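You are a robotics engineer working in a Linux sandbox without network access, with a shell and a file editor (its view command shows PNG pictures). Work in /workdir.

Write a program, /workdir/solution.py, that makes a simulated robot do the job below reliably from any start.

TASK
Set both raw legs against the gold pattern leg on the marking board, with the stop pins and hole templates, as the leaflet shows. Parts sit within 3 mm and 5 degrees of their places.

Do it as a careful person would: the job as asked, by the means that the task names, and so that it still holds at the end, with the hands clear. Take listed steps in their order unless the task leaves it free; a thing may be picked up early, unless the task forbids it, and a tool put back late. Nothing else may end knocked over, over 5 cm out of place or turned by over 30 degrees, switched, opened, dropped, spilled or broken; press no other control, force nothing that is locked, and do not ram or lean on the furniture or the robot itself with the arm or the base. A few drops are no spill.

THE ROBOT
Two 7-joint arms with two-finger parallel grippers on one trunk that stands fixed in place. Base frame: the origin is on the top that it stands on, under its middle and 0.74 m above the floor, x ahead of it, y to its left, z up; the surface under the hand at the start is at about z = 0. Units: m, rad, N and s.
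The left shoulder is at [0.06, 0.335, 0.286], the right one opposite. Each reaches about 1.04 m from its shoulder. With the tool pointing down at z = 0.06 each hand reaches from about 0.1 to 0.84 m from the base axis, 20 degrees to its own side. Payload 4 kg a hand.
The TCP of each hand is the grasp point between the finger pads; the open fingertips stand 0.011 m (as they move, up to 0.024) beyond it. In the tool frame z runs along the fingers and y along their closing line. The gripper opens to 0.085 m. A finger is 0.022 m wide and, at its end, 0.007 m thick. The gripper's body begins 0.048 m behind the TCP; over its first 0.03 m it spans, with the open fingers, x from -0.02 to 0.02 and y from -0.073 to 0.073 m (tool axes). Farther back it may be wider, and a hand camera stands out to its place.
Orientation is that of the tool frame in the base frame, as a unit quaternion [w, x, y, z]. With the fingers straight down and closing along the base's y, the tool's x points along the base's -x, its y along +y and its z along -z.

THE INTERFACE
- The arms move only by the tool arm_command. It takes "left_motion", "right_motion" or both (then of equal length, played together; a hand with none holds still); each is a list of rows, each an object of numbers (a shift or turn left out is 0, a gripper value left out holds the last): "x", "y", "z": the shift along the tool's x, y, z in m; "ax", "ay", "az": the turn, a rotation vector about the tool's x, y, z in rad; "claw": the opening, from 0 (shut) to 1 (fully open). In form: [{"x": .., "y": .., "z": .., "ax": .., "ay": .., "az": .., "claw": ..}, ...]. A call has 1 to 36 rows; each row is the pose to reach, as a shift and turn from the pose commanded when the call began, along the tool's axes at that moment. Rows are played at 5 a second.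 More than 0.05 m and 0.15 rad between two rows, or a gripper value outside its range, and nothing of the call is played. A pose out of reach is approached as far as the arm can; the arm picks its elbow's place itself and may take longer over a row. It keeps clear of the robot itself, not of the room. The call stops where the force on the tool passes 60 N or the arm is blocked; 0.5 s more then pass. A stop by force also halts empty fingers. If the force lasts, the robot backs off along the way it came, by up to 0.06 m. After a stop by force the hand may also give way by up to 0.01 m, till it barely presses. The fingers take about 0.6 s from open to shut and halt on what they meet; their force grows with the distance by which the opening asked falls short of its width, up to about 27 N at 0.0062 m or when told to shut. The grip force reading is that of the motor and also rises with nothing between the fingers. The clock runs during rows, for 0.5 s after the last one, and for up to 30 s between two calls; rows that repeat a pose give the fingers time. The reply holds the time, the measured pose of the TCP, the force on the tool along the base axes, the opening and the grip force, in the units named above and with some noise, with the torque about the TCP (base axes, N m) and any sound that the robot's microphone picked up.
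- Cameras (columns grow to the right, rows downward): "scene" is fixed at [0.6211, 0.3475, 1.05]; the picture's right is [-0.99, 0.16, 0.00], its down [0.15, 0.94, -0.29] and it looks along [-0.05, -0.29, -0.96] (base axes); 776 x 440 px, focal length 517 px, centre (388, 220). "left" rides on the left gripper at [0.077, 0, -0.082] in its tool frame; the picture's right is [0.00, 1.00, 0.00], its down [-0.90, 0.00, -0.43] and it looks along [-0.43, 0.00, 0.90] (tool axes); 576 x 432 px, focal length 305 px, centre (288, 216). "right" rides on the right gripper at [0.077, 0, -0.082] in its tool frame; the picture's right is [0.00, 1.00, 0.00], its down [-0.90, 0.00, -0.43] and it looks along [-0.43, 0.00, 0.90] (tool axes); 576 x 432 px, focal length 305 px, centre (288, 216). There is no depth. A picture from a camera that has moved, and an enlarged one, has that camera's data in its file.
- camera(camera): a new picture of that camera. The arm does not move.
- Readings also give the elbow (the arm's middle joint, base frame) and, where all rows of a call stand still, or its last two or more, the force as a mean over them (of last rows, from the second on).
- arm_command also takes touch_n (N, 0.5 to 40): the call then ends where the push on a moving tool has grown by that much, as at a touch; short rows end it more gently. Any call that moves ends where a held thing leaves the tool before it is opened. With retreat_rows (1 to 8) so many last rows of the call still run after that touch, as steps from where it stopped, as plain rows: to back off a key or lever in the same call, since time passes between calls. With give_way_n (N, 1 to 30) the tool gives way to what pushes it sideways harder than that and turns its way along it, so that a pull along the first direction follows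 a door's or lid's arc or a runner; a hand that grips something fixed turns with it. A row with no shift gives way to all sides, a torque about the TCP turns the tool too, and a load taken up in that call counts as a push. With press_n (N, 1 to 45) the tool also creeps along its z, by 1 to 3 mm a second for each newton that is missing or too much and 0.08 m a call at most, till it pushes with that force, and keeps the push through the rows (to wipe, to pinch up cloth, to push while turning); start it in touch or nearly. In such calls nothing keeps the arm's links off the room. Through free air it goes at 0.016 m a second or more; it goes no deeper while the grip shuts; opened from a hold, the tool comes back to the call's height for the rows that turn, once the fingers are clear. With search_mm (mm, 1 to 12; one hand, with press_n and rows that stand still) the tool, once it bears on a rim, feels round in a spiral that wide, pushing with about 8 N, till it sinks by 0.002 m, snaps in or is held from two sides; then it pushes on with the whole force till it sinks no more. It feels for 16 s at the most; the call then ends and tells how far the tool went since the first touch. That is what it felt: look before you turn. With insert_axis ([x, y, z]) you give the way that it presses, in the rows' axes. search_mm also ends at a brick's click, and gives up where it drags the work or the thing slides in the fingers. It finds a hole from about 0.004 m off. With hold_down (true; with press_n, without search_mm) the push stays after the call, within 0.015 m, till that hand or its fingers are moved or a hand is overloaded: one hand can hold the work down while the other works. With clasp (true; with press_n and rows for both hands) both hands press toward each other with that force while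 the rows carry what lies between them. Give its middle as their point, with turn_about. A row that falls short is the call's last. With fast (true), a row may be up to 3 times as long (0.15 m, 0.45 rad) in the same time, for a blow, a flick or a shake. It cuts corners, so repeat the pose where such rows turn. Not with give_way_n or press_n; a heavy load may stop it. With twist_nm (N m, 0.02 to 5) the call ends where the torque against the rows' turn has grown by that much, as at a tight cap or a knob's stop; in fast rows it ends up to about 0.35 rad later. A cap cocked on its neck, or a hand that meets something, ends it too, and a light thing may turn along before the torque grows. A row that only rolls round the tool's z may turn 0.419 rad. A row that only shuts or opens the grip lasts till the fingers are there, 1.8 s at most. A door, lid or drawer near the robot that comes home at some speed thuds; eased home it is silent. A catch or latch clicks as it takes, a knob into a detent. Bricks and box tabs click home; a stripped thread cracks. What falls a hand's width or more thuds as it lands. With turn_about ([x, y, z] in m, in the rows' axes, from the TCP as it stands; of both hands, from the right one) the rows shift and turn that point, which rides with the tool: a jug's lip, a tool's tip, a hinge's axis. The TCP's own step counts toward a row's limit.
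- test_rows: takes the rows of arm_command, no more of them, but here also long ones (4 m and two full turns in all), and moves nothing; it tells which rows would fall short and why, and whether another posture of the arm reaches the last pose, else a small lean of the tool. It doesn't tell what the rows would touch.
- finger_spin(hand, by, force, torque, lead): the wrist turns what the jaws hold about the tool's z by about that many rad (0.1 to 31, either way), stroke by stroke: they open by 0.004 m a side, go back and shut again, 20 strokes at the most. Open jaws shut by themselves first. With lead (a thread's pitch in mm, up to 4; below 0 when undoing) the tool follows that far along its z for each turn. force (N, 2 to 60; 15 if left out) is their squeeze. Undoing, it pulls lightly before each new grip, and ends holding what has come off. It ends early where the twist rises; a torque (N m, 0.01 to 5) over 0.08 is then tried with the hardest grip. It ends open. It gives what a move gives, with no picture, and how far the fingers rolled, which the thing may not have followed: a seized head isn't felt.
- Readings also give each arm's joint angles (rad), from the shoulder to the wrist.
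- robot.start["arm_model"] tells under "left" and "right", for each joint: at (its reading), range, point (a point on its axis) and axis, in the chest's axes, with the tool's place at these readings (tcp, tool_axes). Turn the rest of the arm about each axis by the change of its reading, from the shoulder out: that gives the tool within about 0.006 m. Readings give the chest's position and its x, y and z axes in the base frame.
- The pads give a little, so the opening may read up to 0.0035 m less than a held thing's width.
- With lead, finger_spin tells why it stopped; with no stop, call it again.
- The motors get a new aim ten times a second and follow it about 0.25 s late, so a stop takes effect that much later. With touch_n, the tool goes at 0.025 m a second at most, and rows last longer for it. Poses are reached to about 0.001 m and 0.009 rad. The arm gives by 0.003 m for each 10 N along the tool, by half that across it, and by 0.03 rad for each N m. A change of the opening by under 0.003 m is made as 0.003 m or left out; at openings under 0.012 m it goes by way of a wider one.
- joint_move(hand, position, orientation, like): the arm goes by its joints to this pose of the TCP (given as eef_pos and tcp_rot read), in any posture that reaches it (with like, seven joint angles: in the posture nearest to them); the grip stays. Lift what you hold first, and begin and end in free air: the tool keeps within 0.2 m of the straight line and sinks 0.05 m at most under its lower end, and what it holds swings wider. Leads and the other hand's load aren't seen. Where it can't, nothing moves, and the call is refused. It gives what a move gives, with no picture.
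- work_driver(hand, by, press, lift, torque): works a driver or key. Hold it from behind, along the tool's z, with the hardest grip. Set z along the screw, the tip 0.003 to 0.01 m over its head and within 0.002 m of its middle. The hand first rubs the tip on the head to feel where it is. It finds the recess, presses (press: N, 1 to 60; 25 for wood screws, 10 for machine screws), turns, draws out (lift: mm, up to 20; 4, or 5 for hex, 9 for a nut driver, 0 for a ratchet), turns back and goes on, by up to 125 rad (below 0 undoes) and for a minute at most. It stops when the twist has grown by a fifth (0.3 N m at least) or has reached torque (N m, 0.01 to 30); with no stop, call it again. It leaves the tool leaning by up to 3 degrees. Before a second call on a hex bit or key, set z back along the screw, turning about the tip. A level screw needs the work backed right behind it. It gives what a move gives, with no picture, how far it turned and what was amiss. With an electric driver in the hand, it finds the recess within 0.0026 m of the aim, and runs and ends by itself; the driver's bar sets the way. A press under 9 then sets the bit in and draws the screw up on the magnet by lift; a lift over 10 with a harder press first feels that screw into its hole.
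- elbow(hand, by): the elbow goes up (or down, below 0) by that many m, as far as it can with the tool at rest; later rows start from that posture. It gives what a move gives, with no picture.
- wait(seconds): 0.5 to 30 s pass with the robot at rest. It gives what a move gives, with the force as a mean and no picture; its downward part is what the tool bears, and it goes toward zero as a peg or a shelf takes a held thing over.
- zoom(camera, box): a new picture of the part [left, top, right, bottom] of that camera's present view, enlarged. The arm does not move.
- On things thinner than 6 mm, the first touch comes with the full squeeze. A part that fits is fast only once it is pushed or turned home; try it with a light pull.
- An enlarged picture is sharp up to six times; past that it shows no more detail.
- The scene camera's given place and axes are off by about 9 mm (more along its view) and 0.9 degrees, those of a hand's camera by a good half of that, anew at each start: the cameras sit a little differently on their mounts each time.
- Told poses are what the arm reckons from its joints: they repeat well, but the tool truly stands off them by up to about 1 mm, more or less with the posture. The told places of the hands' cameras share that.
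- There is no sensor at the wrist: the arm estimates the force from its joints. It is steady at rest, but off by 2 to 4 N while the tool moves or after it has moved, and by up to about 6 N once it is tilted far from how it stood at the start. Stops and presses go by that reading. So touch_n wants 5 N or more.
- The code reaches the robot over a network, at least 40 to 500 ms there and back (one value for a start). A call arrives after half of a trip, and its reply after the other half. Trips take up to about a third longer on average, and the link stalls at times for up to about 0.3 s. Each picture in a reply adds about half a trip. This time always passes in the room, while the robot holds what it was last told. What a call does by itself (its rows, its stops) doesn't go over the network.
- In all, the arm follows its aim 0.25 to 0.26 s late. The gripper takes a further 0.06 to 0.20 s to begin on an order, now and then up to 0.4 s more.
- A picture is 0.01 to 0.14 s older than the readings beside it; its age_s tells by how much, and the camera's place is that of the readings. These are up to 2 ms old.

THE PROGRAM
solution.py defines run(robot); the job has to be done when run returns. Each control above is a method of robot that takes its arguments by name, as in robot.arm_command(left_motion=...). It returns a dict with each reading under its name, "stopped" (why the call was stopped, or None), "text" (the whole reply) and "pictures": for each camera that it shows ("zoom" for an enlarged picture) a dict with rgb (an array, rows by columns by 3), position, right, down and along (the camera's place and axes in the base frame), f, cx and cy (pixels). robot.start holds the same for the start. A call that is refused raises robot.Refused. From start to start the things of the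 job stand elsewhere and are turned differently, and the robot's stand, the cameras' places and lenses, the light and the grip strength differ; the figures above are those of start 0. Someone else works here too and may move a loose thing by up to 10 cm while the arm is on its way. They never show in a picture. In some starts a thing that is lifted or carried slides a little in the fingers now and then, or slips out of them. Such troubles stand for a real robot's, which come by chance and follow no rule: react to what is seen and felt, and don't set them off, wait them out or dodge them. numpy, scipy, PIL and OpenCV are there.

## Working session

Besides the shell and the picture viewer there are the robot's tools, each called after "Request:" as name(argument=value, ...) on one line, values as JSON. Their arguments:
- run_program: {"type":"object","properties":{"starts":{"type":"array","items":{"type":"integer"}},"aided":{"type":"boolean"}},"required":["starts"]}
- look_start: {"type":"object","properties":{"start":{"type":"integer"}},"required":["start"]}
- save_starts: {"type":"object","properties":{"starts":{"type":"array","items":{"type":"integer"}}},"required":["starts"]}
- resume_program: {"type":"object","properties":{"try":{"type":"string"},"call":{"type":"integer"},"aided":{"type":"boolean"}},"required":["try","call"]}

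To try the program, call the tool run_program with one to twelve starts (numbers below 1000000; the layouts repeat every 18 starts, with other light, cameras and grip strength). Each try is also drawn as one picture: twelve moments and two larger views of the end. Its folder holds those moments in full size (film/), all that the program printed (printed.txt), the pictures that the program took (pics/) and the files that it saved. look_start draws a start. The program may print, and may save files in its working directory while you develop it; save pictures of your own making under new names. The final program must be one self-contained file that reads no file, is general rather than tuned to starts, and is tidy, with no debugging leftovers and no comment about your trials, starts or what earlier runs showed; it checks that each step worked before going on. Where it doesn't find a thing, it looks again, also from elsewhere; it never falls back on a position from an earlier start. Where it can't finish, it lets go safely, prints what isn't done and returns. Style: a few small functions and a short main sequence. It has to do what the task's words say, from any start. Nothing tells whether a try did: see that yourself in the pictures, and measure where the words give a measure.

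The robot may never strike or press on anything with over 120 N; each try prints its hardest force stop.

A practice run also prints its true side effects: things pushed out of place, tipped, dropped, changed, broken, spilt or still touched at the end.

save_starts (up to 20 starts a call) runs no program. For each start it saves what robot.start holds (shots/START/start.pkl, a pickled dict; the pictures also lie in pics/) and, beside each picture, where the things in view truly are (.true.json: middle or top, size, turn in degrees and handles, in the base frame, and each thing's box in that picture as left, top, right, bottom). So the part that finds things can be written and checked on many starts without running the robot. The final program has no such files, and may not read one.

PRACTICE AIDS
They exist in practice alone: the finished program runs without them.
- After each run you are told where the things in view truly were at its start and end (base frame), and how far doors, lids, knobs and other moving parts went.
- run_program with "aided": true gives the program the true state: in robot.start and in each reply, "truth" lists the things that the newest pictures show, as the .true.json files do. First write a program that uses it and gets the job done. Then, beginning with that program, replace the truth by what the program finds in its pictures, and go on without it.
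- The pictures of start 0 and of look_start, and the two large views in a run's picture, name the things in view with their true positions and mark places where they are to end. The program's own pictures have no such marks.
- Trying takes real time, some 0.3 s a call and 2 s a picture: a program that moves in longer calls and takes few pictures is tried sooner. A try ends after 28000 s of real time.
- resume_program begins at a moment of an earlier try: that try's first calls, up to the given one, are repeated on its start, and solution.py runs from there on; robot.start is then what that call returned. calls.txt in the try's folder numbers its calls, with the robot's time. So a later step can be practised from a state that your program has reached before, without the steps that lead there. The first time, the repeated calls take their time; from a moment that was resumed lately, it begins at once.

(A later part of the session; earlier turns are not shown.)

Request:
run_program(starts=[1,7,8,12])

```text
start 1: the program ran to its end; ended at 1481 s after 811 calls; force stops 0; side effects: none; picture: runs/018_start1/film.png
truly, at the start (base frame, m): gold pattern leg middle [0.392, -0.224, 0.089], turned 179.0 degrees; raw leg middle [0.274, 0.261, 0.089], turned 173.0 degrees; stop pin middle [0.109, -0.084, 0.028], turned -47.0 degrees; hole template middle [0.286, -0.369, 0.011], turned 123.0 degrees; raw leg middle [0.427, 0.309, 0.089], turned 174.0 degrees; stop pin middle [0.121, -0.234, 0.028], turned 68.0 degrees; hole template middle [0.436, -0.322, 0.011], turned -48.0 degrees; leaflet middle [0.613, 0.134, 0.133], turned -84.0 degrees; pin block middle [0.28, -0.23, 0.011], turned -90.0 degrees
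truly, at the end (base frame, m): gold pattern leg middle [0.3, -0.041, 0.105], turned -180.0 degrees; raw leg middle [0.397, -0.04, 0.105], turned -90.0 degrees; stop pin middle [0.357, 0.085, 0.03], turned -5.0 degrees; hole template middle [0.348, -0.076, 0.033], turned 90.0 degrees; raw leg middle [0.301, 0.056, 0.105], turned 90.0 degrees; stop pin middle [0.425, 0.017, 0.03], turned 66.0 degrees; hole template middle [0.272, -0.042, 0.03], turned -178.0 degrees
right hole template: the arm did not get there
right hole template: the arm did not get there
near hole template: no hole template can be brought to its place
near hole template: no hole template can be brought to its place
near hole template: no hole template can be brought to its place
near hole template: no hole template can be brought to its place
near hole template: no hole template can be brought to its place
near hole template: no hole template can be brought to its place
near hole template: no hole template can be brought to its place
Stopped: the near hole template could not be seated. Not done: near hole template

start 7: the program ran to its end; ended at 722 s after 322 calls; force stops 0; side effects: none; picture: runs/018_start7/film.png
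truly, at the start (base frame, m): gold pattern leg middle [0.434, -0.224, 0.089], turned 14.0 degrees; raw leg middle [0.397, 0.175, 0.089], turned -163.0 degrees; stop pin middle [0.25, -0.189, 0.028], turned 111.0 degrees; hole template middle [0.139, -0.434, 0.011], turned 23.0 degrees; raw leg middle [0.4, 0.337, 0.089], turned 89.0 degrees; stop pin middle [0.154, -0.279, 0.028], turned -127.0 degrees; hole template middle [0.304, -0.445, 0.011], turned -24.0 degrees; leaflet middle [0.61, -0.033, 0.133], turned -90.0 degrees
truly, at the end (base frame, m): gold pattern leg middle [0.25, -0.09, 0.105], turned 179.0 degrees; raw leg middle [0.25, 0.007, 0.105], turned 90.0 degrees; stop pin middle [0.25, -0.189, 0.028], turned 111.0 degrees; hole template middle [0.139, -0.434, 0.011], turned 23.0 degrees; raw leg middle [0.329, 0.159, 0.048], turned 30.0 degrees; stop pin middle [0.154, -0.279, 0.028], turned -127.0 degrees; hole template middle [0.304, -0.445, 0.011], turned -24.0 degrees
left raw leg: the arm did not get there
left raw leg: the raw leg is not where it was
far raw leg: the raw leg is not where it was
far raw leg: no raw leg can be brought to its place
far raw leg: no raw leg can be brought to its place
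far raw leg: no raw leg can be brought to its place
far raw leg: no raw leg can be brought to its place
far raw leg: no raw leg can be brought to its place
far raw leg: no raw leg can be brought to its place
far raw leg: no raw leg can be brought to its place
Stopped: the far raw leg could not be seated. Not done: far raw leg, left stop pin, far stop pin, near hole template, right hole template

start 8: the program ran to its end; ended at 860 s after 444 calls; force stops 0; side effects: none; picture: runs/018_start8/film.png
truly, at the start (base frame, m): gold pattern leg middle [0.5, -0.335, 0.089], turned -104.0 degrees; raw leg middle [0.35, 0.182, 0.089], turned -41.0 degrees; stop pin middle [0.345, -0.201, 0.028], turned 133.0 degrees; hole template middle [0.307, -0.408, 0.011], turned 52.0 degrees; raw leg middle [0.458, 0.403, 0.089], turned -23.0 degrees; stop pin middle [0.373, -0.245, 0.028], turned 178.0 degrees; hole template middle [0.354, -0.299, 0.011], turned 58.0 degrees; leaflet middle [0.635, -0.028, 0.133], turned -94.0 degrees; pin block middle [0.28, -0.28, 0.011], turned -90.0 degrees
truly, at the end (base frame, m): gold pattern leg middle [0.3, -0.09, 0.105], turned 180.0 degrees; raw leg middle [0.397, -0.09, 0.105], turned -90.0 degrees; stop pin middle [0.357, 0.035, 0.03], turned 119.0 degrees; hole template middle [0.348, -0.127, 0.033], turned 90.0 degrees; raw leg middle [0.3, 0.007, 0.105], turned 90.0 degrees; stop pin middle [0.425, -0.033, 0.03], turned -157.0 degrees; hole template middle [0.263, -0.042, 0.033], turned 180.0 degrees
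right hole template: the arm did not get there

start 12: the program ran to its end; ended at 1085 s after 545 calls; force stops 0; side effects: none; picture: runs/018_start12/film.png
truly, at the start (base frame, m): gold pattern leg middle [0.418, -0.201, 0.089], turned -141.0 degrees; raw leg middle [0.481, 0.199, 0.089], turned -111.0 degrees; stop pin middle [0.188, -0.077, 0.028], turned 83.0 degrees; hole template middle [0.131, -0.29, 0.011], turned 10.0 degrees; raw leg middle [0.306, 0.43, 0.089], turned 14.0 degrees; stop pin middle [0.122, -0.169, 0.028], turned -2.0 degrees; hole template middle [0.361, -0.357, 0.011], turned 124.0 degrees; leaflet middle [0.659, 0.03, 0.133], turned -90.0 degrees; pin block middle [0.28, -0.23, 0.011], turned -90.0 degrees
truly, at the end (base frame, m): gold pattern leg middle [0.3, -0.04, 0.105], turned 180.0 degrees; raw leg middle [0.299, 0.056, 0.105], turned 90.0 degrees; stop pin middle [0.249, -0.164, 0.008], turned -104.0 degrees; hole template middle [0.131, -0.29, 0.011], turned 10.0 degrees; raw leg middle [0.397, -0.041, 0.105], turned -90.0 degrees; stop pin middle [0.357, 0.085, 0.03], turned -1.0 degrees; hole template middle [0.361, -0.357, 0.011], turned 124.0 degrees
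gold pattern leg: the gold pattern leg did not come up
gold pattern leg: the arm did not get there
left raw leg: the raw leg did not come up
far stop pin: the stop pin does not sit in the fingers as it should
far stop pin: the arm did not get there
far stop pin: no stop pin can be brought to its place
far stop pin: no stop pin can be brought to its place
far stop pin: no stop pin can be brought to its place
far stop pin: no stop pin can be brought to its place
far stop pin: no stop pin can be brought to its place
far stop pin: no stop pin can be brought to its place
Stopped: the far stop pin could not be seated. Not done: far stop pin, near hole template, right hole template
```

```bash
cd /workdir; cat > lg.sh <<'EOF'
#!/bin/bash
# compact log: lg.sh run [from-pattern]
grep -v "identify.* no \|  travel \|locate ok\|^calib" runs/$1*/log.txt | sed 's/stopped in row/row/; s/; the commanded pose is now the measured one//' | cut -c1-${W:-190}
EOF
chmod +x lg.sh; ./lg.sh 018_start8 | grep -v identify
```

```text
    locate LOST stop pin [ 344.7 -202.4   28. ] yaw -151.7 tilt 0.0 [ 3.7 -0.3 -0. ] mm [0.  0.  0.2] deg p66:0.42
    locate LOST stop pin [ 372. -245.   28.] yaw 12.1 tilt 0.0 [ 1.6 -1.2 -0. ] mm [-0.   0.   0.1] deg p66:0.23
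CHOOSE gold pattern leg direct right gold pattern leg [ 498.2 -333.    88.9] yaw -104.0 tilt 0.0 cost 2.8 tilt 0/0 w16 cpu 1.9
      #187 [  59.8 -580.3  435.9] F [-0.8, 0.9, 0.5] gap 29.5 
      #193 [ 470.7 -286.5  205.4] F [0.5, 0.8, 0.4] gap 29.5 
      #196 [ 470.5 -286.8  169.8] F [-0.1, 0.1, -1.1] gap 29.5 
      #197 [ 470.7 -286.8  170. ] F [0.7, -0.2, -0.9] gap 16.0 
    sight load [ 1.9  0.3 -1.3] mm [ 0.7 -0.8  0.2] deg board [-0.6  0.1  1.1] mm [ 0.1 -0.  -0.1] deg to go [ -2.7   0.3 -31.8] mm [-0.4  0.6 -0. ] deg p104:0.83
      #203 [338.7 -48.6 204.6] F [0.0, 0.7, -8.8] gap 16.0 
    sight load [-0.1  0.1  0. ] mm [-0.  -0.3 -0. ] deg board [-0.6  0.2  0.9] mm [ 0.1 -0.1 -0.1] deg to go [  0.3  -0.2 -17.3] mm [ 0.   0.3 -0. ] deg p106:0.85
      #206 [339.9 -49.  199.5] F [-0.2, 0.4, -8.5] gap 16.0 
      #207 [339.9 -49.  199.6] F [-0.2, 0.5, -8.4] gap 16.0 
      #208 [340.1 -49.  186.2] F [-1.2, -1.3, -0.8] gap 16.0 
      #209 [339.9 -49.1 186.1] F [-0.5, -0.8, -0.2] gap 29.5 
SEAT gold pattern leg YES [ 0.  -0.  -0.3] mm [-0.  -0.1 -0.1] deg p107:0.79 p108:0.83
CHOOSE left raw leg direct left raw leg [455.3 403.4  88.9] yaw -22.4 tilt 0.0 cost 5.6 tilt 0/0 w16 cpu 5.2
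      #220 [ 60.6 579.9 435.8] F [0.1, 1.5, -0.8] gap 30.0 
      #225 [410.7 380.8 205.7] F [-0.8, 1.9, 0.0] gap 30.0 
      #228 [411.6 381.9 169.7] F [-0.3, 1.1, -1.4] gap 30.0 
      #229 [411.5 381.4 169.8] F [-2.3, -1.0, -1.3] gap 16.0 
    sight load [ 1.7 -1.6 -1.7] mm [-0.6 -0.7  0.2] deg board [-0.  -0.6  0.9] mm [-0.  -0.   0.3] deg to go [  4.4  -7.1 -31.5] mm [0.2 0.7 0.1] deg p115:0.83
      #235 [336.  -24.4 204.3] F [0.0, 1.7, -7.8] gap 16.0 
    sight load [-0.3 -0.4 -0. ] mm [-0.  -0.1 -0. ] deg board [-0.2 -0.9  0.8] mm [-0.  -0.   0.3] deg to go [  3.8  -3.1 -16.7] mm [ 0.1  0.1 -0.4] deg p117:0.84
      #238 [336.5 -24.3 200.6] F [-0.3, 1.1, -9.3] gap 16.0 
      #239 [339.2 -27.9 199.5] F [-0.4, 2.0, -8.9] gap 16.0 
      #240 [339.9 -28.3 187. ] F [-0.1, -1.7, -0.5] gap 16.0 
      #241 [339.9 -28.2 187. ] F [-0.9, 0.8, -0.2] gap 29.5 
SEAT left raw leg YES [-0.6 -0.1 -1.2] mm [ 0.1  0.1 -0.1] deg p118:0.82 p119:0.84
CHOOSE far raw leg direct left raw leg [347.6 182.   88.9] yaw -40.1 tilt 0.0 cost 5.6 tilt 0/0 w16 cpu 2.4
      #247 [300.5  67.4 320.4] F [-0.1, 0.0, 0.0] gap 29.5 
      #252 [297.8 182.5 205. ] F [-0.7, 1.6, 0.1] gap 29.5 
      #255 [298.6 182.3 170.3] F [-0.9, 1.3, 0.2] gap 29.5 
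      #256 [298.9 182.  170.4] F [-0.6, 0.9, 0.6] gap 16.0 
    sight load [-2.4  0.8 -1.8] mm [0.3 0.9 0.3] deg board [ 1.7 -1.4  1. ] mm [-0.2 -0.   0.2] deg to go [ -4.4   4.4 -31.9] mm [-0.5 -0.6 -0.3] deg p126:0.84
      #261 [367.  -54.3 205.1] F [-0.5, 2.5, -7.9] gap 16.0 
    sight load [-0.3 -0.1 -0.4] mm [0.  0.1 0. ] deg board [ 1.5 -1.4  1. ] mm [-0.2 -0.   0.2] deg to go [ -3.3   2.9 -16.2] mm [-0.2 -0.3 -0.3] deg p128:0.86
      #264 [366.4 -54.3 200.7] F [-0.8, 1.4, -8.1] gap 16.0 
      #265 [363.5 -51.6 201.6] F [0.7, 0.4, -10.2] gap 16.0 
      #266 [363.6 -51.1 186.8] F [-1.0, 2.0, -1.2] gap 16.0 
      #267 [363.5 -50.9 186.9] F [-0.6, 1.3, -1.0] gap 29.5 
SEAT far raw leg YES [ 0.4 -0.7 -1.7] mm [-0.1  0.  -0. ] deg p129:0.62 p130:0.64
CHOOSE left stop pin direct right stop pin [ 345.8 -201.5   28. ] yaw 14.5 tilt 0.0 cost 4.7 tilt 0/0 w16 cpu 7.5
      #280 [  60.  -579.   436.3] F [0.2, -0.1, 0.7] gap 29.5 
      #286 [ 344.5 -202.5   96.3] F [-0.9, -0.1, -0.2] gap 29.5 
      #289 [ 344.8 -202.1   61.1] F [-0.2, 0.1, 0.9] gap 29.5 
      #290 [ 344.9 -202.    61.2] F [-0.3, 0.2, 1.2] gap 15.5 
    sight load [ 0.  -0.3 -0.8] mm [ 0. -0. -0.] deg board [-0.2 -0.1  0.7] mm [ 0.  -0.2  0.1] deg to go [ -7.8   1.1 -36.1] mm [-0.  -0.2 -0.1] deg p137:0.69
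      #296 [359.5  34.9  87.1] F [0.3, -0.6, -0.7] gap 15.5 
    sight load [-0.1 -0.6 -0.9] mm [-0.  -0.1 -0. ] deg board [-0.3 -0.   0.9] mm [ 0.1 -0.1  0.1] deg to go [ -3.6   1.  -21.3] mm [ 0.1 -0.  -0.1] deg p139:0.69
      #299 [359.3  35.8  84. ] F [0.4, -0.3, -0.2] gap 15.5 
      #300 [356.2  36.5  83.1] F [0.3, 1.2, 0.6] gap 15.5 
      #301 [356.3  34.9  63.5] F [-2.5, -0.3, 3.8] gap 15.5 
      #302 [356.3  34.8  63.4] F [-0.9, 0.4, 0.6] gap 30.0 
SEAT left stop pin YES [ 0.4 -0.3 -1.2] mm [-0.1  0.8  0.3] deg p140:0.70 p141:0.14
    locate LOST stop pin [ 372.7 -243.8   28. ] yaw 12.3 tilt 0.0 [-1.   1.2 -0. ] mm [-0.  -0.   0.2] deg p142:0.23
CHOOSE far stop pin direct right stop pin [ 372.5 -245.3   28. ] yaw 16.7 tilt 0.0 cost 3.4 tilt 0/0 w16 cpu 2.3
      #322 [ 333.8 -403.7  319.4] F [-0.9, 2.2, -0.8] gap 30.0 
      #326 [ 371.5 -245.    96.4] F [0.7, 0.2, -1.4] gap 30.0 
      #329 [ 372.1 -245.6   61.2] F [0.3, 3.0, 0.8] gap 30.0 
      #330 [ 372.  -245.5   61.2] F [0.4, 3.3, 0.9] gap 16.0 
    sight load [-0.6 -1.3 -0.9] mm [-0.   0.4 -0.1] deg board [ 0.1 -0.6  0.6] mm [ 0.2  0.  -0.1] deg to go [  0.6  -7.  -37.2] mm [ 0.2 -0.4  0.2] deg p158:0.69
      #335 [424.7 -29.5  87. ] F [1.0, 0.3, -0.5] gap 16.0 
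    sight load [-0.3  0.2 -0.8] mm [ 0.4 -0.  -0.1] deg board [ 0.  -0.6  0.7] mm [ 0.1 -0.  -0.1] deg to go [  0.6  -3.3 -21.4] mm [-0.3 -0.4  0.3] deg p160:0.71
      #338 [425.  -29.3  83.1] F [0.2, 1.0, -0.2] gap 16.0 
      #339 [424.6 -31.3  83. ] F [-0.2, 1.2, -0.4] gap 16.0 
      #340 [424.5 -32.5  63.4] F [-2.2, -0.7, 3.2] gap 15.5 
      #341 [424.5 -32.5  63.4] F [0.4, 0.9, 0.3] gap 30.0 
SEAT far stop pin YES [-0.3 -0.4 -1.8] mm [-0.2 -0.2  0.1] deg p161:0.41 p162:0.49
CHOOSE near hole template direct right hole template [ 355.4 -298.5   11. ] yaw 60.2 tilt 0.0 cost 7.4 tilt 0/0 w41 cpu 10.1
      #348 [ 340.6 -274.   320.7] F [0.3, 0.8, 1.3] gap 56.0 
      #352 [ 354.5 -298.9   66.2] F [-0.6, -0.4, 1.3] gap 56.0 
      #355 [ 353.3 -299.2   31.8] F [0.1, -0.6, -0.7] gap 56.0 
      #356 [ 353.5 -299.2   31. ] F [-0.2, 0.3, -0.1] gap 41.6 
    sight load [-0.1 -0.3 -3.2] mm [0.2 1.4 0.5] deg board [-0.4  0.7 -0.4] mm [-0.  -0.   0.1] deg to go [  0.1   1.3 -32.3] mm [-0.1 -1.6 -0.1] deg p169:0.83
      #363 [263.1 -41.1  74.2] F [0.2, 0.1, -0.4] gap 41.6 
    sight load [-1.1 -0.2  0.7] mm [0.2 0.2 0.3] deg board [-0.5  0.5 -0.1] mm [ 0.  -0.1  0.1] deg to go [  0.1  -0.2 -18.9] mm [-0.2 -0.  -0.3] deg p171:0.83
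      #366 [262.8 -41.   67.9] F [0.4, -0.4, 0.8] gap 41.6 
      #367 [262.8 -41.4  68.9] F [-0.4, -0.7, 0.8] gap 41.6 
      #368 [263.8 -41.3  53.2] F [-0.7, 1.8, 3.1] gap 41.6 
      #369 [263.4 -41.4  51.8] F [-0.5, 1.9, 0.7] gap 55.2 
SEAT near hole template YES [-0.7 -0.1 -0.7] mm [0.4 0.2 0.1] deg p172:0.69 p173:0.88
CHOOSE right hole template detour to hole template [ 367.2 -421.6   11. ] yaw -86.8 tilt 0.0 right hole template [ 306.8 -409.4   11. ] yaw 52.9 tilt 0.0 cost 10.1 tilt 15/15 w41 cpu 6.5
      #376 [ 309.5 -345.3  320.1] F [-0.1, 0.7, -0.2] gap 55.2 
      #380 [ 313.8 -399.6   64.5] F [-0.7, 0.3, -0.5] gap 55.2 
      #383 [ 309.3 -406.1   30.4] F [-1.2, -0.2, 0.0] gap 55.2 
      #384 [ 309.1 -406.3   30.5] F [-0.8, -0.1, -0.1] gap 41.6 
    sight load [-1.7  0.5 -2.3] mm [0.4 0.  0.2] deg board [0. 0. 0.] mm [0. 0. 0.] deg to go [  1.3  -0.8 -22.8] mm [-0.6  0.1 -0.2] deg p180:0.74
      #391 [ 368.3 -426.5   40.4] F [0.3, 0.0, -0.1] gap 41.6 
    sight load [ 0.1 -0.3  0.5] mm [ 0.1 -0.1 -0.1] deg board [0. 0. 0.] mm [0. 0. 0.] deg to go [ 0.3  0.5 -8.1] mm [0.  0.2 0.2] deg p182:0.75
      #394 [ 368.9 -426.4   36.5] F [1.4, 0.8, 0.1] gap 41.6 
      #395 [ 368.5 -425.5   35.5] F [0.2, 1.3, -0.5] gap 41.6 
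      #396 [ 369.2 -425.7   30.7] F [-0.6, 2.2, 5.2] gap 41.6 
      #397 [ 369.  -425.9   30.6] F [0.5, 0.9, -0.1] gap 55.2 
CHOOSE right hole template direct right hole template [ 367.8 -423.7   11. ] yaw -87.0 tilt 0.0 cost 6.6 tilt 0/0 w41 cpu 4.4
      #404 [ 329.7 -246.5  320.5] F [1.1, 0.9, 0.1] gap 55.2 
      #411 [ 367.8 -424.    66.2] F [0.6, 0.7, -0.1] gap 55.2 
      #414 [ 367.3 -424.9   30.8] F [-1.4, -0.3, 0.3] gap 55.2 
      #415 [ 367.6 -424.5   30.8] F [-1.0, 0.2, -0.6] gap 41.6 
    sight load [-1.1 -0.4 -0.3] mm [ 1.1 -0.3  0.4] deg board [-0.7 -0.4 -0.4] mm [ 0.1 -0.  -0.1] deg to go [ -0.6  -0.6 -35. ] mm [-1.   0.2 -0.3] deg p191:0.82
      #426 [ 347.7 -124.5   70.4] F [-0.9, -0.5, 0.4] gap 41.6 
    sight load [ 0.3  0.8 -2.4] mm [-1.2 -0.2  0.1] deg board [-0.8 -0.3 -0.7] mm [ 0.1 -0.  -0. ] deg to go [  0.1  -1.1 -15.6] mm [1.3 0.4 0. ] deg p193:0.82
      #429 [ 347.7 -126.5   68.6] F [-1.0, -1.0, 0.4] gap 41.6 
      #430 [ 348.2 -126.3   68.2] F [-2.3, -1.1, 0.8] gap 41.6 
      #431 [ 348.1 -126.2   53.1] F [0.0, 2.3, 3.6] gap 41.6 
      #432 [ 348.1 -126.2   53.1] F [1.1, 0.0, 0.9] gap 55.2 
SEAT right hole template YES [-0.  -0.9 -0.6] mm [ 0.2 -0.3  0. ] deg p194:0.77 p195:0.90
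  !! travel the arm did not get there 
right hole template: the arm did not get there
END cpu 130.803558109 board marking board [343.8 -45.4  13. ] yaw 0.2 tilt 0.0
```

```bash
cd /workdir && tail -8 runs/018_start8/log.txt | cut -c1-250; tail -8 runs/018_start8/calls.txt; W=170 ./lg.sh 018_start12 | grep -v "identify\|^      #.*gap [0-9.]* $"
```

```text
      #430 [ 348.2 -126.3   68.2] F [-2.3, -1.1, 0.8] gap 41.6 
      #431 [ 348.1 -126.2   53.1] F [0.0, 2.3, 3.6] gap 41.6 
      #432 [ 348.1 -126.2   53.1] F [1.1, 0.0, 0.9] gap 55.2 
SEAT right hole template YES [-0.  -0.9 -0.6] mm [ 0.2 -0.3  0. ] deg p194:0.77 p195:0.90
  !! travel the arm did not get there 
right hole template: the arm did not get there
  travel right [  60. -581.  436.] tilt 0 elbow 63 t 859.7 call 444 cpu 0.8
END cpu 130.803558109 board marking board [343.8 -45.4  13. ] yaw 0.2 tilt 0.0
437 840.7 s arm_command
438 841.7 s elbow
439 845.8 s arm_command
440 848.2 s elbow
441 851.4 s arm_command
442 854.0 s elbow
443 857.2 s arm_command
444 859.7 s elbow
    locate LOST gold pattern leg [ 417.  -198.8   88.9] yaw -139.8 tilt 0.0 [-0.4  1.5 -0. ] mm [0.  0.  0.8] deg p62:0.08
    locate LOST stop pin [190.7 -40.3   8. ] yaw 77.4 tilt 90.0 [-0.1  2.4  0. ] mm [ 0.  -0.  -3.7] deg p62:0.04
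    locate LOST raw leg [476.  188.2  88.9] yaw -110.8 tilt 0.0 [-0.1 -2.2 -0. ] mm [-0.  -0.  -0.3] deg p85:0.34
    locate LOST raw leg [307.9 421.7  88.9] yaw 15.5 tilt 0.0 [ 4.2  1.4 -0. ] mm [-0.   0.   0.2] deg p85:0.40
CHOOSE gold pattern leg direct right gold pattern leg [ 453.1 -244.    88.9] yaw -152.1 tilt 0.0 cost 2.2 tilt 0/0 w16 cpu 1.0
      #197 [ 470.5 -192.4  202.4] F [0.1, -0.8, 3.3] gap 0.0 STOP row 8 (right hand): the held thing left the tool
  !! take the gold pattern leg did not come up p100:0.82 p101:0.80
gold pattern leg: the gold pattern leg did not come up
CHOOSE gold pattern leg direct right gold pattern leg [ 452.6 -243.6   88.9] yaw -152.7 tilt 0.0 cost 2.2 tilt 0/0 w16 cpu 1.0
      #217 [364.7 -21.  227.6] F [0.2, -0.9, 1.3] gap 0.0 STOP row 9 (right hand): the held thing left the tool
  !! travel the arm did not get there 
  !! put the arm did not get there 
gold pattern leg: the arm did not get there
CHOOSE gold pattern leg direct right gold pattern leg [ 380.6 -105.2  113. ] yaw -159.8 tilt 2.3 cost 1.7 tilt 2/0 w16 cpu 0.8
    sight load [0.5 2.8 0.2] mm [0.9 0.3 0.3] deg board [-0.4  0.1  0.6] mm [ 0.2 -0.1 -0. ] deg to go [ -0.4  -1.7 -34.2] mm [-0.4 -0.7 -0.1] deg p119:0.55
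    sight load [ 0.1 -0.   0.2] mm [-0.1 -0.1 -0.1] deg board [-1.  -0.2 -0.3] mm [ 0.3 -0.1 -0. ] deg to go [ -0.4  -0.9 -17.6] mm [-0.1 -0.   0. ] deg p121:0.55
      #245 [342.4   3.3 195.7] F [-0.6, -0.6, -5.1] gap 16.0 STOP row 9 (right hand): the force on the tool changed by as much as was asked; the commanded pose now lies o
    sight load [-1.7 -0.4 -0.2] mm [-0.1  0.3  0.3] deg board [-0.8 -0.2 -0.2] mm [ 0.2 -0.1 -0. ] deg to go [  2.    0.6 -21.5] mm [ 0.  -0.2 -0.2] deg p123:0.88
    sight load [ 0.1 -0.4  0.2] mm [-0.  -0.1 -0. ] deg board [-0.1 -0.2  0.5] mm [ 0.2 -0.2 -0. ] deg to go [  0.4  -0.6 -15.6] mm [-0.2 -0.1  0.2] deg p125:0.88
SEAT gold pattern leg YES [-0.4 -0.2 -1. ] mm [-0.1  0.   0.3] deg p126:0.84 p127:0.87
CHOOSE left raw leg direct left raw leg [481.  201.7  88.9] yaw -111.0 tilt 0.0 cost 5.8 tilt 0/0 w16 cpu 3.1
      #278 [456.6 245.9 202.6] F [0.3, -1.2, -0.1] gap 0.0 STOP row 8 (left hand): the held thing left the tool
  !! take the raw leg did not come up p131:0.79 p132:0.80
left raw leg: the raw leg did not come up
SEAT gold pattern leg YES [ 0.1 -0.6  0. ] mm [ 0.1 -0.1  0.4] deg p136:0.86 p137:0.91
CHOOSE left raw leg direct left raw leg [480.5 202.9  88.9] yaw -110.5 tilt 0.0 cost 5.8 tilt 0/0 w16 cpu 3.0
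    sight load [ 3.3  0.2 -1.5] mm [-0.6 -0.9  0.6] deg board [ 0.8 -0.6  1. ] mm [ 0.  -0.3  0.4] deg to go [  5.8  -9.3 -32.3] mm [0.5 0.5 0.3] deg p144:0.86
    sight load [ 0.2  0.2 -0.4] mm [-0.1  0.2 -0.1] deg board [ 0.8 -0.8  0.8] mm [ 0.  -0.3  0.3] deg to go [  3.7  -3.9 -16.5] mm [ 0.2 -0.2  0.2] deg p146:0.88
SEAT left raw leg YES [-1.2  0.3 -1.8] mm [-0.1  0.1  0.2] deg p147:0.77 p148:0.84
CHOOSE far raw leg direct left raw leg [307.  431.3  88.9] yaw 15.0 tilt 0.0 cost 6.6 tilt 0/0 w16 cpu 1.8
    sight load [-1.6  3.  -1.8] mm [0.8 0.6 0. ] deg board [ 0.4 -0.   1.6] mm [-0.  -0.   0.5] deg to go [ -5.4   3.5 -30.2] mm [-0.9 -0.5  0.1] deg p155:0.92
    sight load [-0.   0.6  0.2] mm [ 0.  -0.2  0. ] deg board [ 0.4 -0.1  1.1] mm [ 0.3 -0.1  0.4] deg to go [ -3.5   3.9 -17.5] mm [0.4 0.3 0.1] deg p157:0.92
SEAT far raw leg YES [ 0.2 -0.4 -1.4] mm [-0.2 -0.1 -0.1] deg p158:0.88 p159:0.93
    locate LOST stop pin [188.9 -74.9  28. ] yaw 27.9 tilt 0.0 [ 1.1  0.3 -0. ] mm [ 0.   0.  -0.1] deg p160:0.11
CHOOSE left stop pin direct left stop pin [ 122.4 -168.    28. ] yaw 17.2 tilt 0.0 cost 5.4 tilt 15/15 w16 cpu 6.8
    sight load [-1.1 -0.6 -0.6] mm [-0.4  1.2  0.1] deg board [ 0.2 -1.1  0.6] mm [0.3 0.1 0.2] deg to go [ -4.8  -0.2 -37. ] mm [ 0.8 -1.4 -0.3] deg p182:0.77
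    sight load [ 0.2 -0.   0.3] mm [-0.1  0.4  0. ] deg board [ 0.6 -1.3 -0.5] mm [ 0.2 -0.1  0.2] deg to go [ -4.   -0.4 -23.4] mm [ 0.  -0.3  0. ] deg p184:0.74
SEAT left stop pin YES [-0.   0.  -0.8] mm [-0.4  0.5 -0.1] deg p185:0.66 p186:0.72
    locate LOST stop pin [431.5  -5.3  39.4] yaw -85.2 tilt 88.8 [0.2 0.9 0. ] mm [0.2 0.  0.7] deg p187:0.01
CHOOSE far stop pin direct left stop pin [189.3 -76.6  28. ] yaw 28.7 tilt 0.0 cost 4.4 tilt 0/0 w16 cpu 2.8
  !! sight_in the stop pin does not sit in the fingers as it should p194:0.44
  !! put the stop pin does not sit in the fingers as it should p194:0.44
far stop pin: the stop pin does not sit in the fingers as it should
      #412 [187.9 -76.8  77.4] F [0.8, 0.8, -0.4] gap 16.0 STOP row 8 (left hand): the force on the tool changed by as much as was asked; the commanded pose now lies on t
SEAT gold pattern leg YES [ 0.2 -0.1 -0.9] mm [-0.1  0.2  0.2] deg p225:0.81 p226:0.86
SEAT left raw leg YES [-1.   0.8 -1. ] mm [-0.2  0.1  0.1] deg p225:0.81 p227:0.87
SEAT far raw leg YES [ 0.2 -0.8 -2.3] mm [-0.1 -0.3 -0. ] deg p225:0.84 p228:0.86
SEAT left stop pin NO [-0.1  0.   0.1] mm [ 0.4 -0.1  0. ] deg p225:0.22 p229:0.28
    locate LOST stop pin [356.7 102.5  55.4] yaw 17.7 tilt 5.0 [-1.7 -0.3  0.1] mm [-0.6 -0.7  0. ] deg p230:0.01
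SEAT left stop pin YES [ 0.5 -0.3  0.1] mm [-0.1 -0.1  0.1] deg p255:0.75 p256:0.72
CHOOSE far stop pin direct left stop pin [188.6 -74.   28. ] yaw -153.5 tilt 0.0 cost 4.2 tilt 0/0 w16 cpu 2.9
      #509 [316.7 -75.8 236.6] F [-0.4, 0.1, -0.7] gap 0.0 STOP row 13 (left hand): the held thing left the tool
      SOUND heard: thud
  !! travel the arm did not get there 
  !! put the arm did not get there 
far stop pin: the arm did not get there
SEAT gold pattern leg YES [0.4 0.  1.8] mm [0.  0.  0.2] deg p269:0.85 p270:0.86
SEAT left raw leg YES [-1.2  0.2 -0.9] mm [-0.  -0.1  0.3] deg p269:0.85 p271:0.89
SEAT far raw leg YES [ 0.8 -1.  -2.1] mm [-0.   0.   0.1] deg p269:0.82 p272:0.85
SEAT left stop pin NO [-0.  -0.3 -0.2] mm [ 0.6 -0.3 -0. ] deg p269:0.31 p273:0.20
SEAT left stop pin YES [ 0.  -0.  -0.6] mm [ 0.6 -0.2  0.1] deg p274:0.80 p275:0.68
  !! choose no stop pin can be brought to its place 
far stop pin: no stop pin can be brought to its place
  !! choose no stop pin can be brought to its place 
far stop pin: no stop pin can be brought to its place
  !! choose no stop pin can be brought to its place 
far stop pin: no stop pin can be brought to its place
  !! choose no stop pin can be brought to its place 
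far stop pin: no stop pin can be brought to its place
  !! choose no stop pin can be brought to its place 
far stop pin: no stop pin can be brought to its place
  !! choose no stop pin can be brought to its place 
far stop pin: no stop pin can be brought to its place
Stopped: the far stop pin could not be seated. Not done: far stop pin, near hole template, right hole template
END cpu 277.661260776 board marking board [345.   6.  13.] yaw -0.1 tilt 0.0
```

```bash
cd /workdir && W=170 ./lg.sh 018_start7 | grep -v "^      #.*gap [0-9.]* $" | tail -42; W=170 ./lg.sh 018_start1/ | grep -v "identify\|^      #.*gap [0-9.]* $" | tail -60
```

```text
SEAT gold pattern leg YES [-0.7 -1.1 -1. ] mm [-0.1  0.  -0. ] deg p45:0.88 p46:0.88
CHOOSE left raw leg direct left raw leg [400.4 337.7  88.9] yaw 89.9 tilt 0.0 cost 5.0 tilt 0/0 w16 cpu 4.8
      #144 [346.6 221.6 269.6] F [1.9, -1.8, 0.4] gap 0.0 STOP row 7 (left hand): the held thing left the tool
  !! travel the arm did not get there 
  !! put the arm did not get there 
left raw leg: the arm did not get there
    identify raw leg [399. 181.  15.] p52/53 OK raw leg [408.1 186.8  88.9] yaw 8.8 tilt 0.0 [0.48 0.48 0.42 0.2 ]
SEAT gold pattern leg YES [-0.3 -0.5 -0.1] mm [-0.1  0.1  0.2] deg p54:0.79 p55:0.85
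CHOOSE left raw leg direct left raw leg [408.1 186.8  88.9] yaw 8.8 tilt 0.0 cost 27.6 tilt 0/0 w16 cpu 7.6
    locate LOST raw leg [411.6 183.3  88.9] yaw 4.9 tilt 0.0 [ 3.5 -3.5  0. ] mm [-0.  0. -4.] deg p57:0.29 p58:0.22
  !! take the raw leg is not where it was p57:0.29 p58:0.22
left raw leg: the raw leg is not where it was
SEAT far raw leg NO [-0.1 -0.1 -0.2] mm [-0.   0.4  0.1] deg p71:0.26 p72:0.16
    identify raw leg [384. 168.  15.] p90/91 OK raw leg [323.6 160.   55.6] yaw -172.3 tilt 89.9 [0.85 0.85 0.44 0.43]
SEAT gold pattern leg YES [-0.7 -0.6  0.2] mm [-0.  -0.1 -0. ] deg p92:0.89 p93:0.90
CHOOSE left raw leg direct left raw leg [397.2 173.8  88.9] yaw -162.4 tilt 0.0 cost 8.2 tilt 0/0 w16 cpu 5.8
    sight load [ 2.7 -2.9 -5.7] mm [-2.6 -0.8 -0.3] deg board [ 1.3  0.3 -0. ] mm [-0.  -0.5  0.2] deg to go [  4.5  -4.2 -27.4] mm [2.5 0.7 0.2] deg p100:0.50
    sight load [-1.4 -2.4 -2. ] mm [-1.   0.2  0.3] deg board [1.4 0.9 0.1] mm [ 0.1 -0.5  0.1] deg to go [  4.8   0.3 -14.3] mm [ 1.4 -0.1 -0.2] deg p102:0.85
SEAT left raw leg YES [-0.4  1.  -2. ] mm [-0.   0.4 -0.2] deg p103:0.66 p104:0.72
CHOOSE far raw leg detour to raw leg [427.3 285.2  88.9] yaw 109.6 tilt 0.0 left raw leg [323.5 160.4  53.4] yaw -174.4 tilt 89.5 cost 28.7 tilt 46/45 w16 cpu 11.8
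    locate LOST raw leg [324.1 159.9  52. ] yaw -174.1 tilt 89.4 [ 0.6 -0.5 -1.4] mm [-0.4  2.2  1.2] deg p106:0.27 p107:0.24
  !! take the raw leg is not where it was p106:0.27 p107:0.24
far raw leg: the raw leg is not where it was
    identify raw leg [386.  97.  15.] p108/110 OK raw leg [337.9 125.4  47.8] yaw -10.0 tilt 90.0 [0.79 0.69 0.69 0.65]
SEAT gold pattern leg YES [0.4 0.1 1.1] mm [ 0.   0.1 -1.1] deg p111:0.70 p112:0.74
SEAT left raw leg YES [-1.2  0.3 -0. ] mm [ 0.3 -0.1 -0.1] deg p111:0.78 p113:0.87
  !! choose no raw leg can be brought to its place 
far raw leg: no raw leg can be brought to its place
  !! choose no raw leg can be brought to its place 
far raw leg: no raw leg can be brought to its place
  !! choose no raw leg can be brought to its place 
far raw leg: no raw leg can be brought to its place
  !! choose no raw leg can be brought to its place 
far raw leg: no raw leg can be brought to its place
  !! choose no raw leg can be brought to its place 
far raw leg: no raw leg can be brought to its place
  !! choose no raw leg can be brought to its place 
far raw leg: no raw leg can be brought to its place
  !! choose no raw leg can be brought to its place 
far raw leg: no raw leg can be brought to its place
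Stopped: the far raw leg could not be seated. Not done: far raw leg, left stop pin, far stop pin, near hole template, right hole template
END cpu 171.16137254 board marking board [294.  -45.4  13. ] yaw -0.1 tilt 0.0grep: runs/018_start1/*/log.txt: No such file or directory
```

```bash
cd /workdir && ls && wc -l src/*.py
```

```text
aik.py
base.py
build.sh
col.py
colstat.py
dev.py
devhook.py
dims.py
dims2.py
ed.py
exp_ik.py
exp_ik2.py
exp_survey.py
kin.py
lay.py
lg.sh
lib.py
meas.py
mk.sh
mont.py
none.py
o1.py
o2.py
o3.py
o4.py
o5.py
pics
runs
sh.py
sheet.py
shots
solution.py
src
src_ctx2
start0
t.py
t1.py
t2.py
t3.py
t4.py
t5.py
t6.py
tplan.py
v
x7.npy
x7b.npy
  145 src/10_geometry.py
  140 src/20_things.py
  197 src/30_planning.py
  219 src/40_vision.py
   86 src/50_arm.py
  206 src/60_bench.py
  159 src/70_job.py
 1152 total
```

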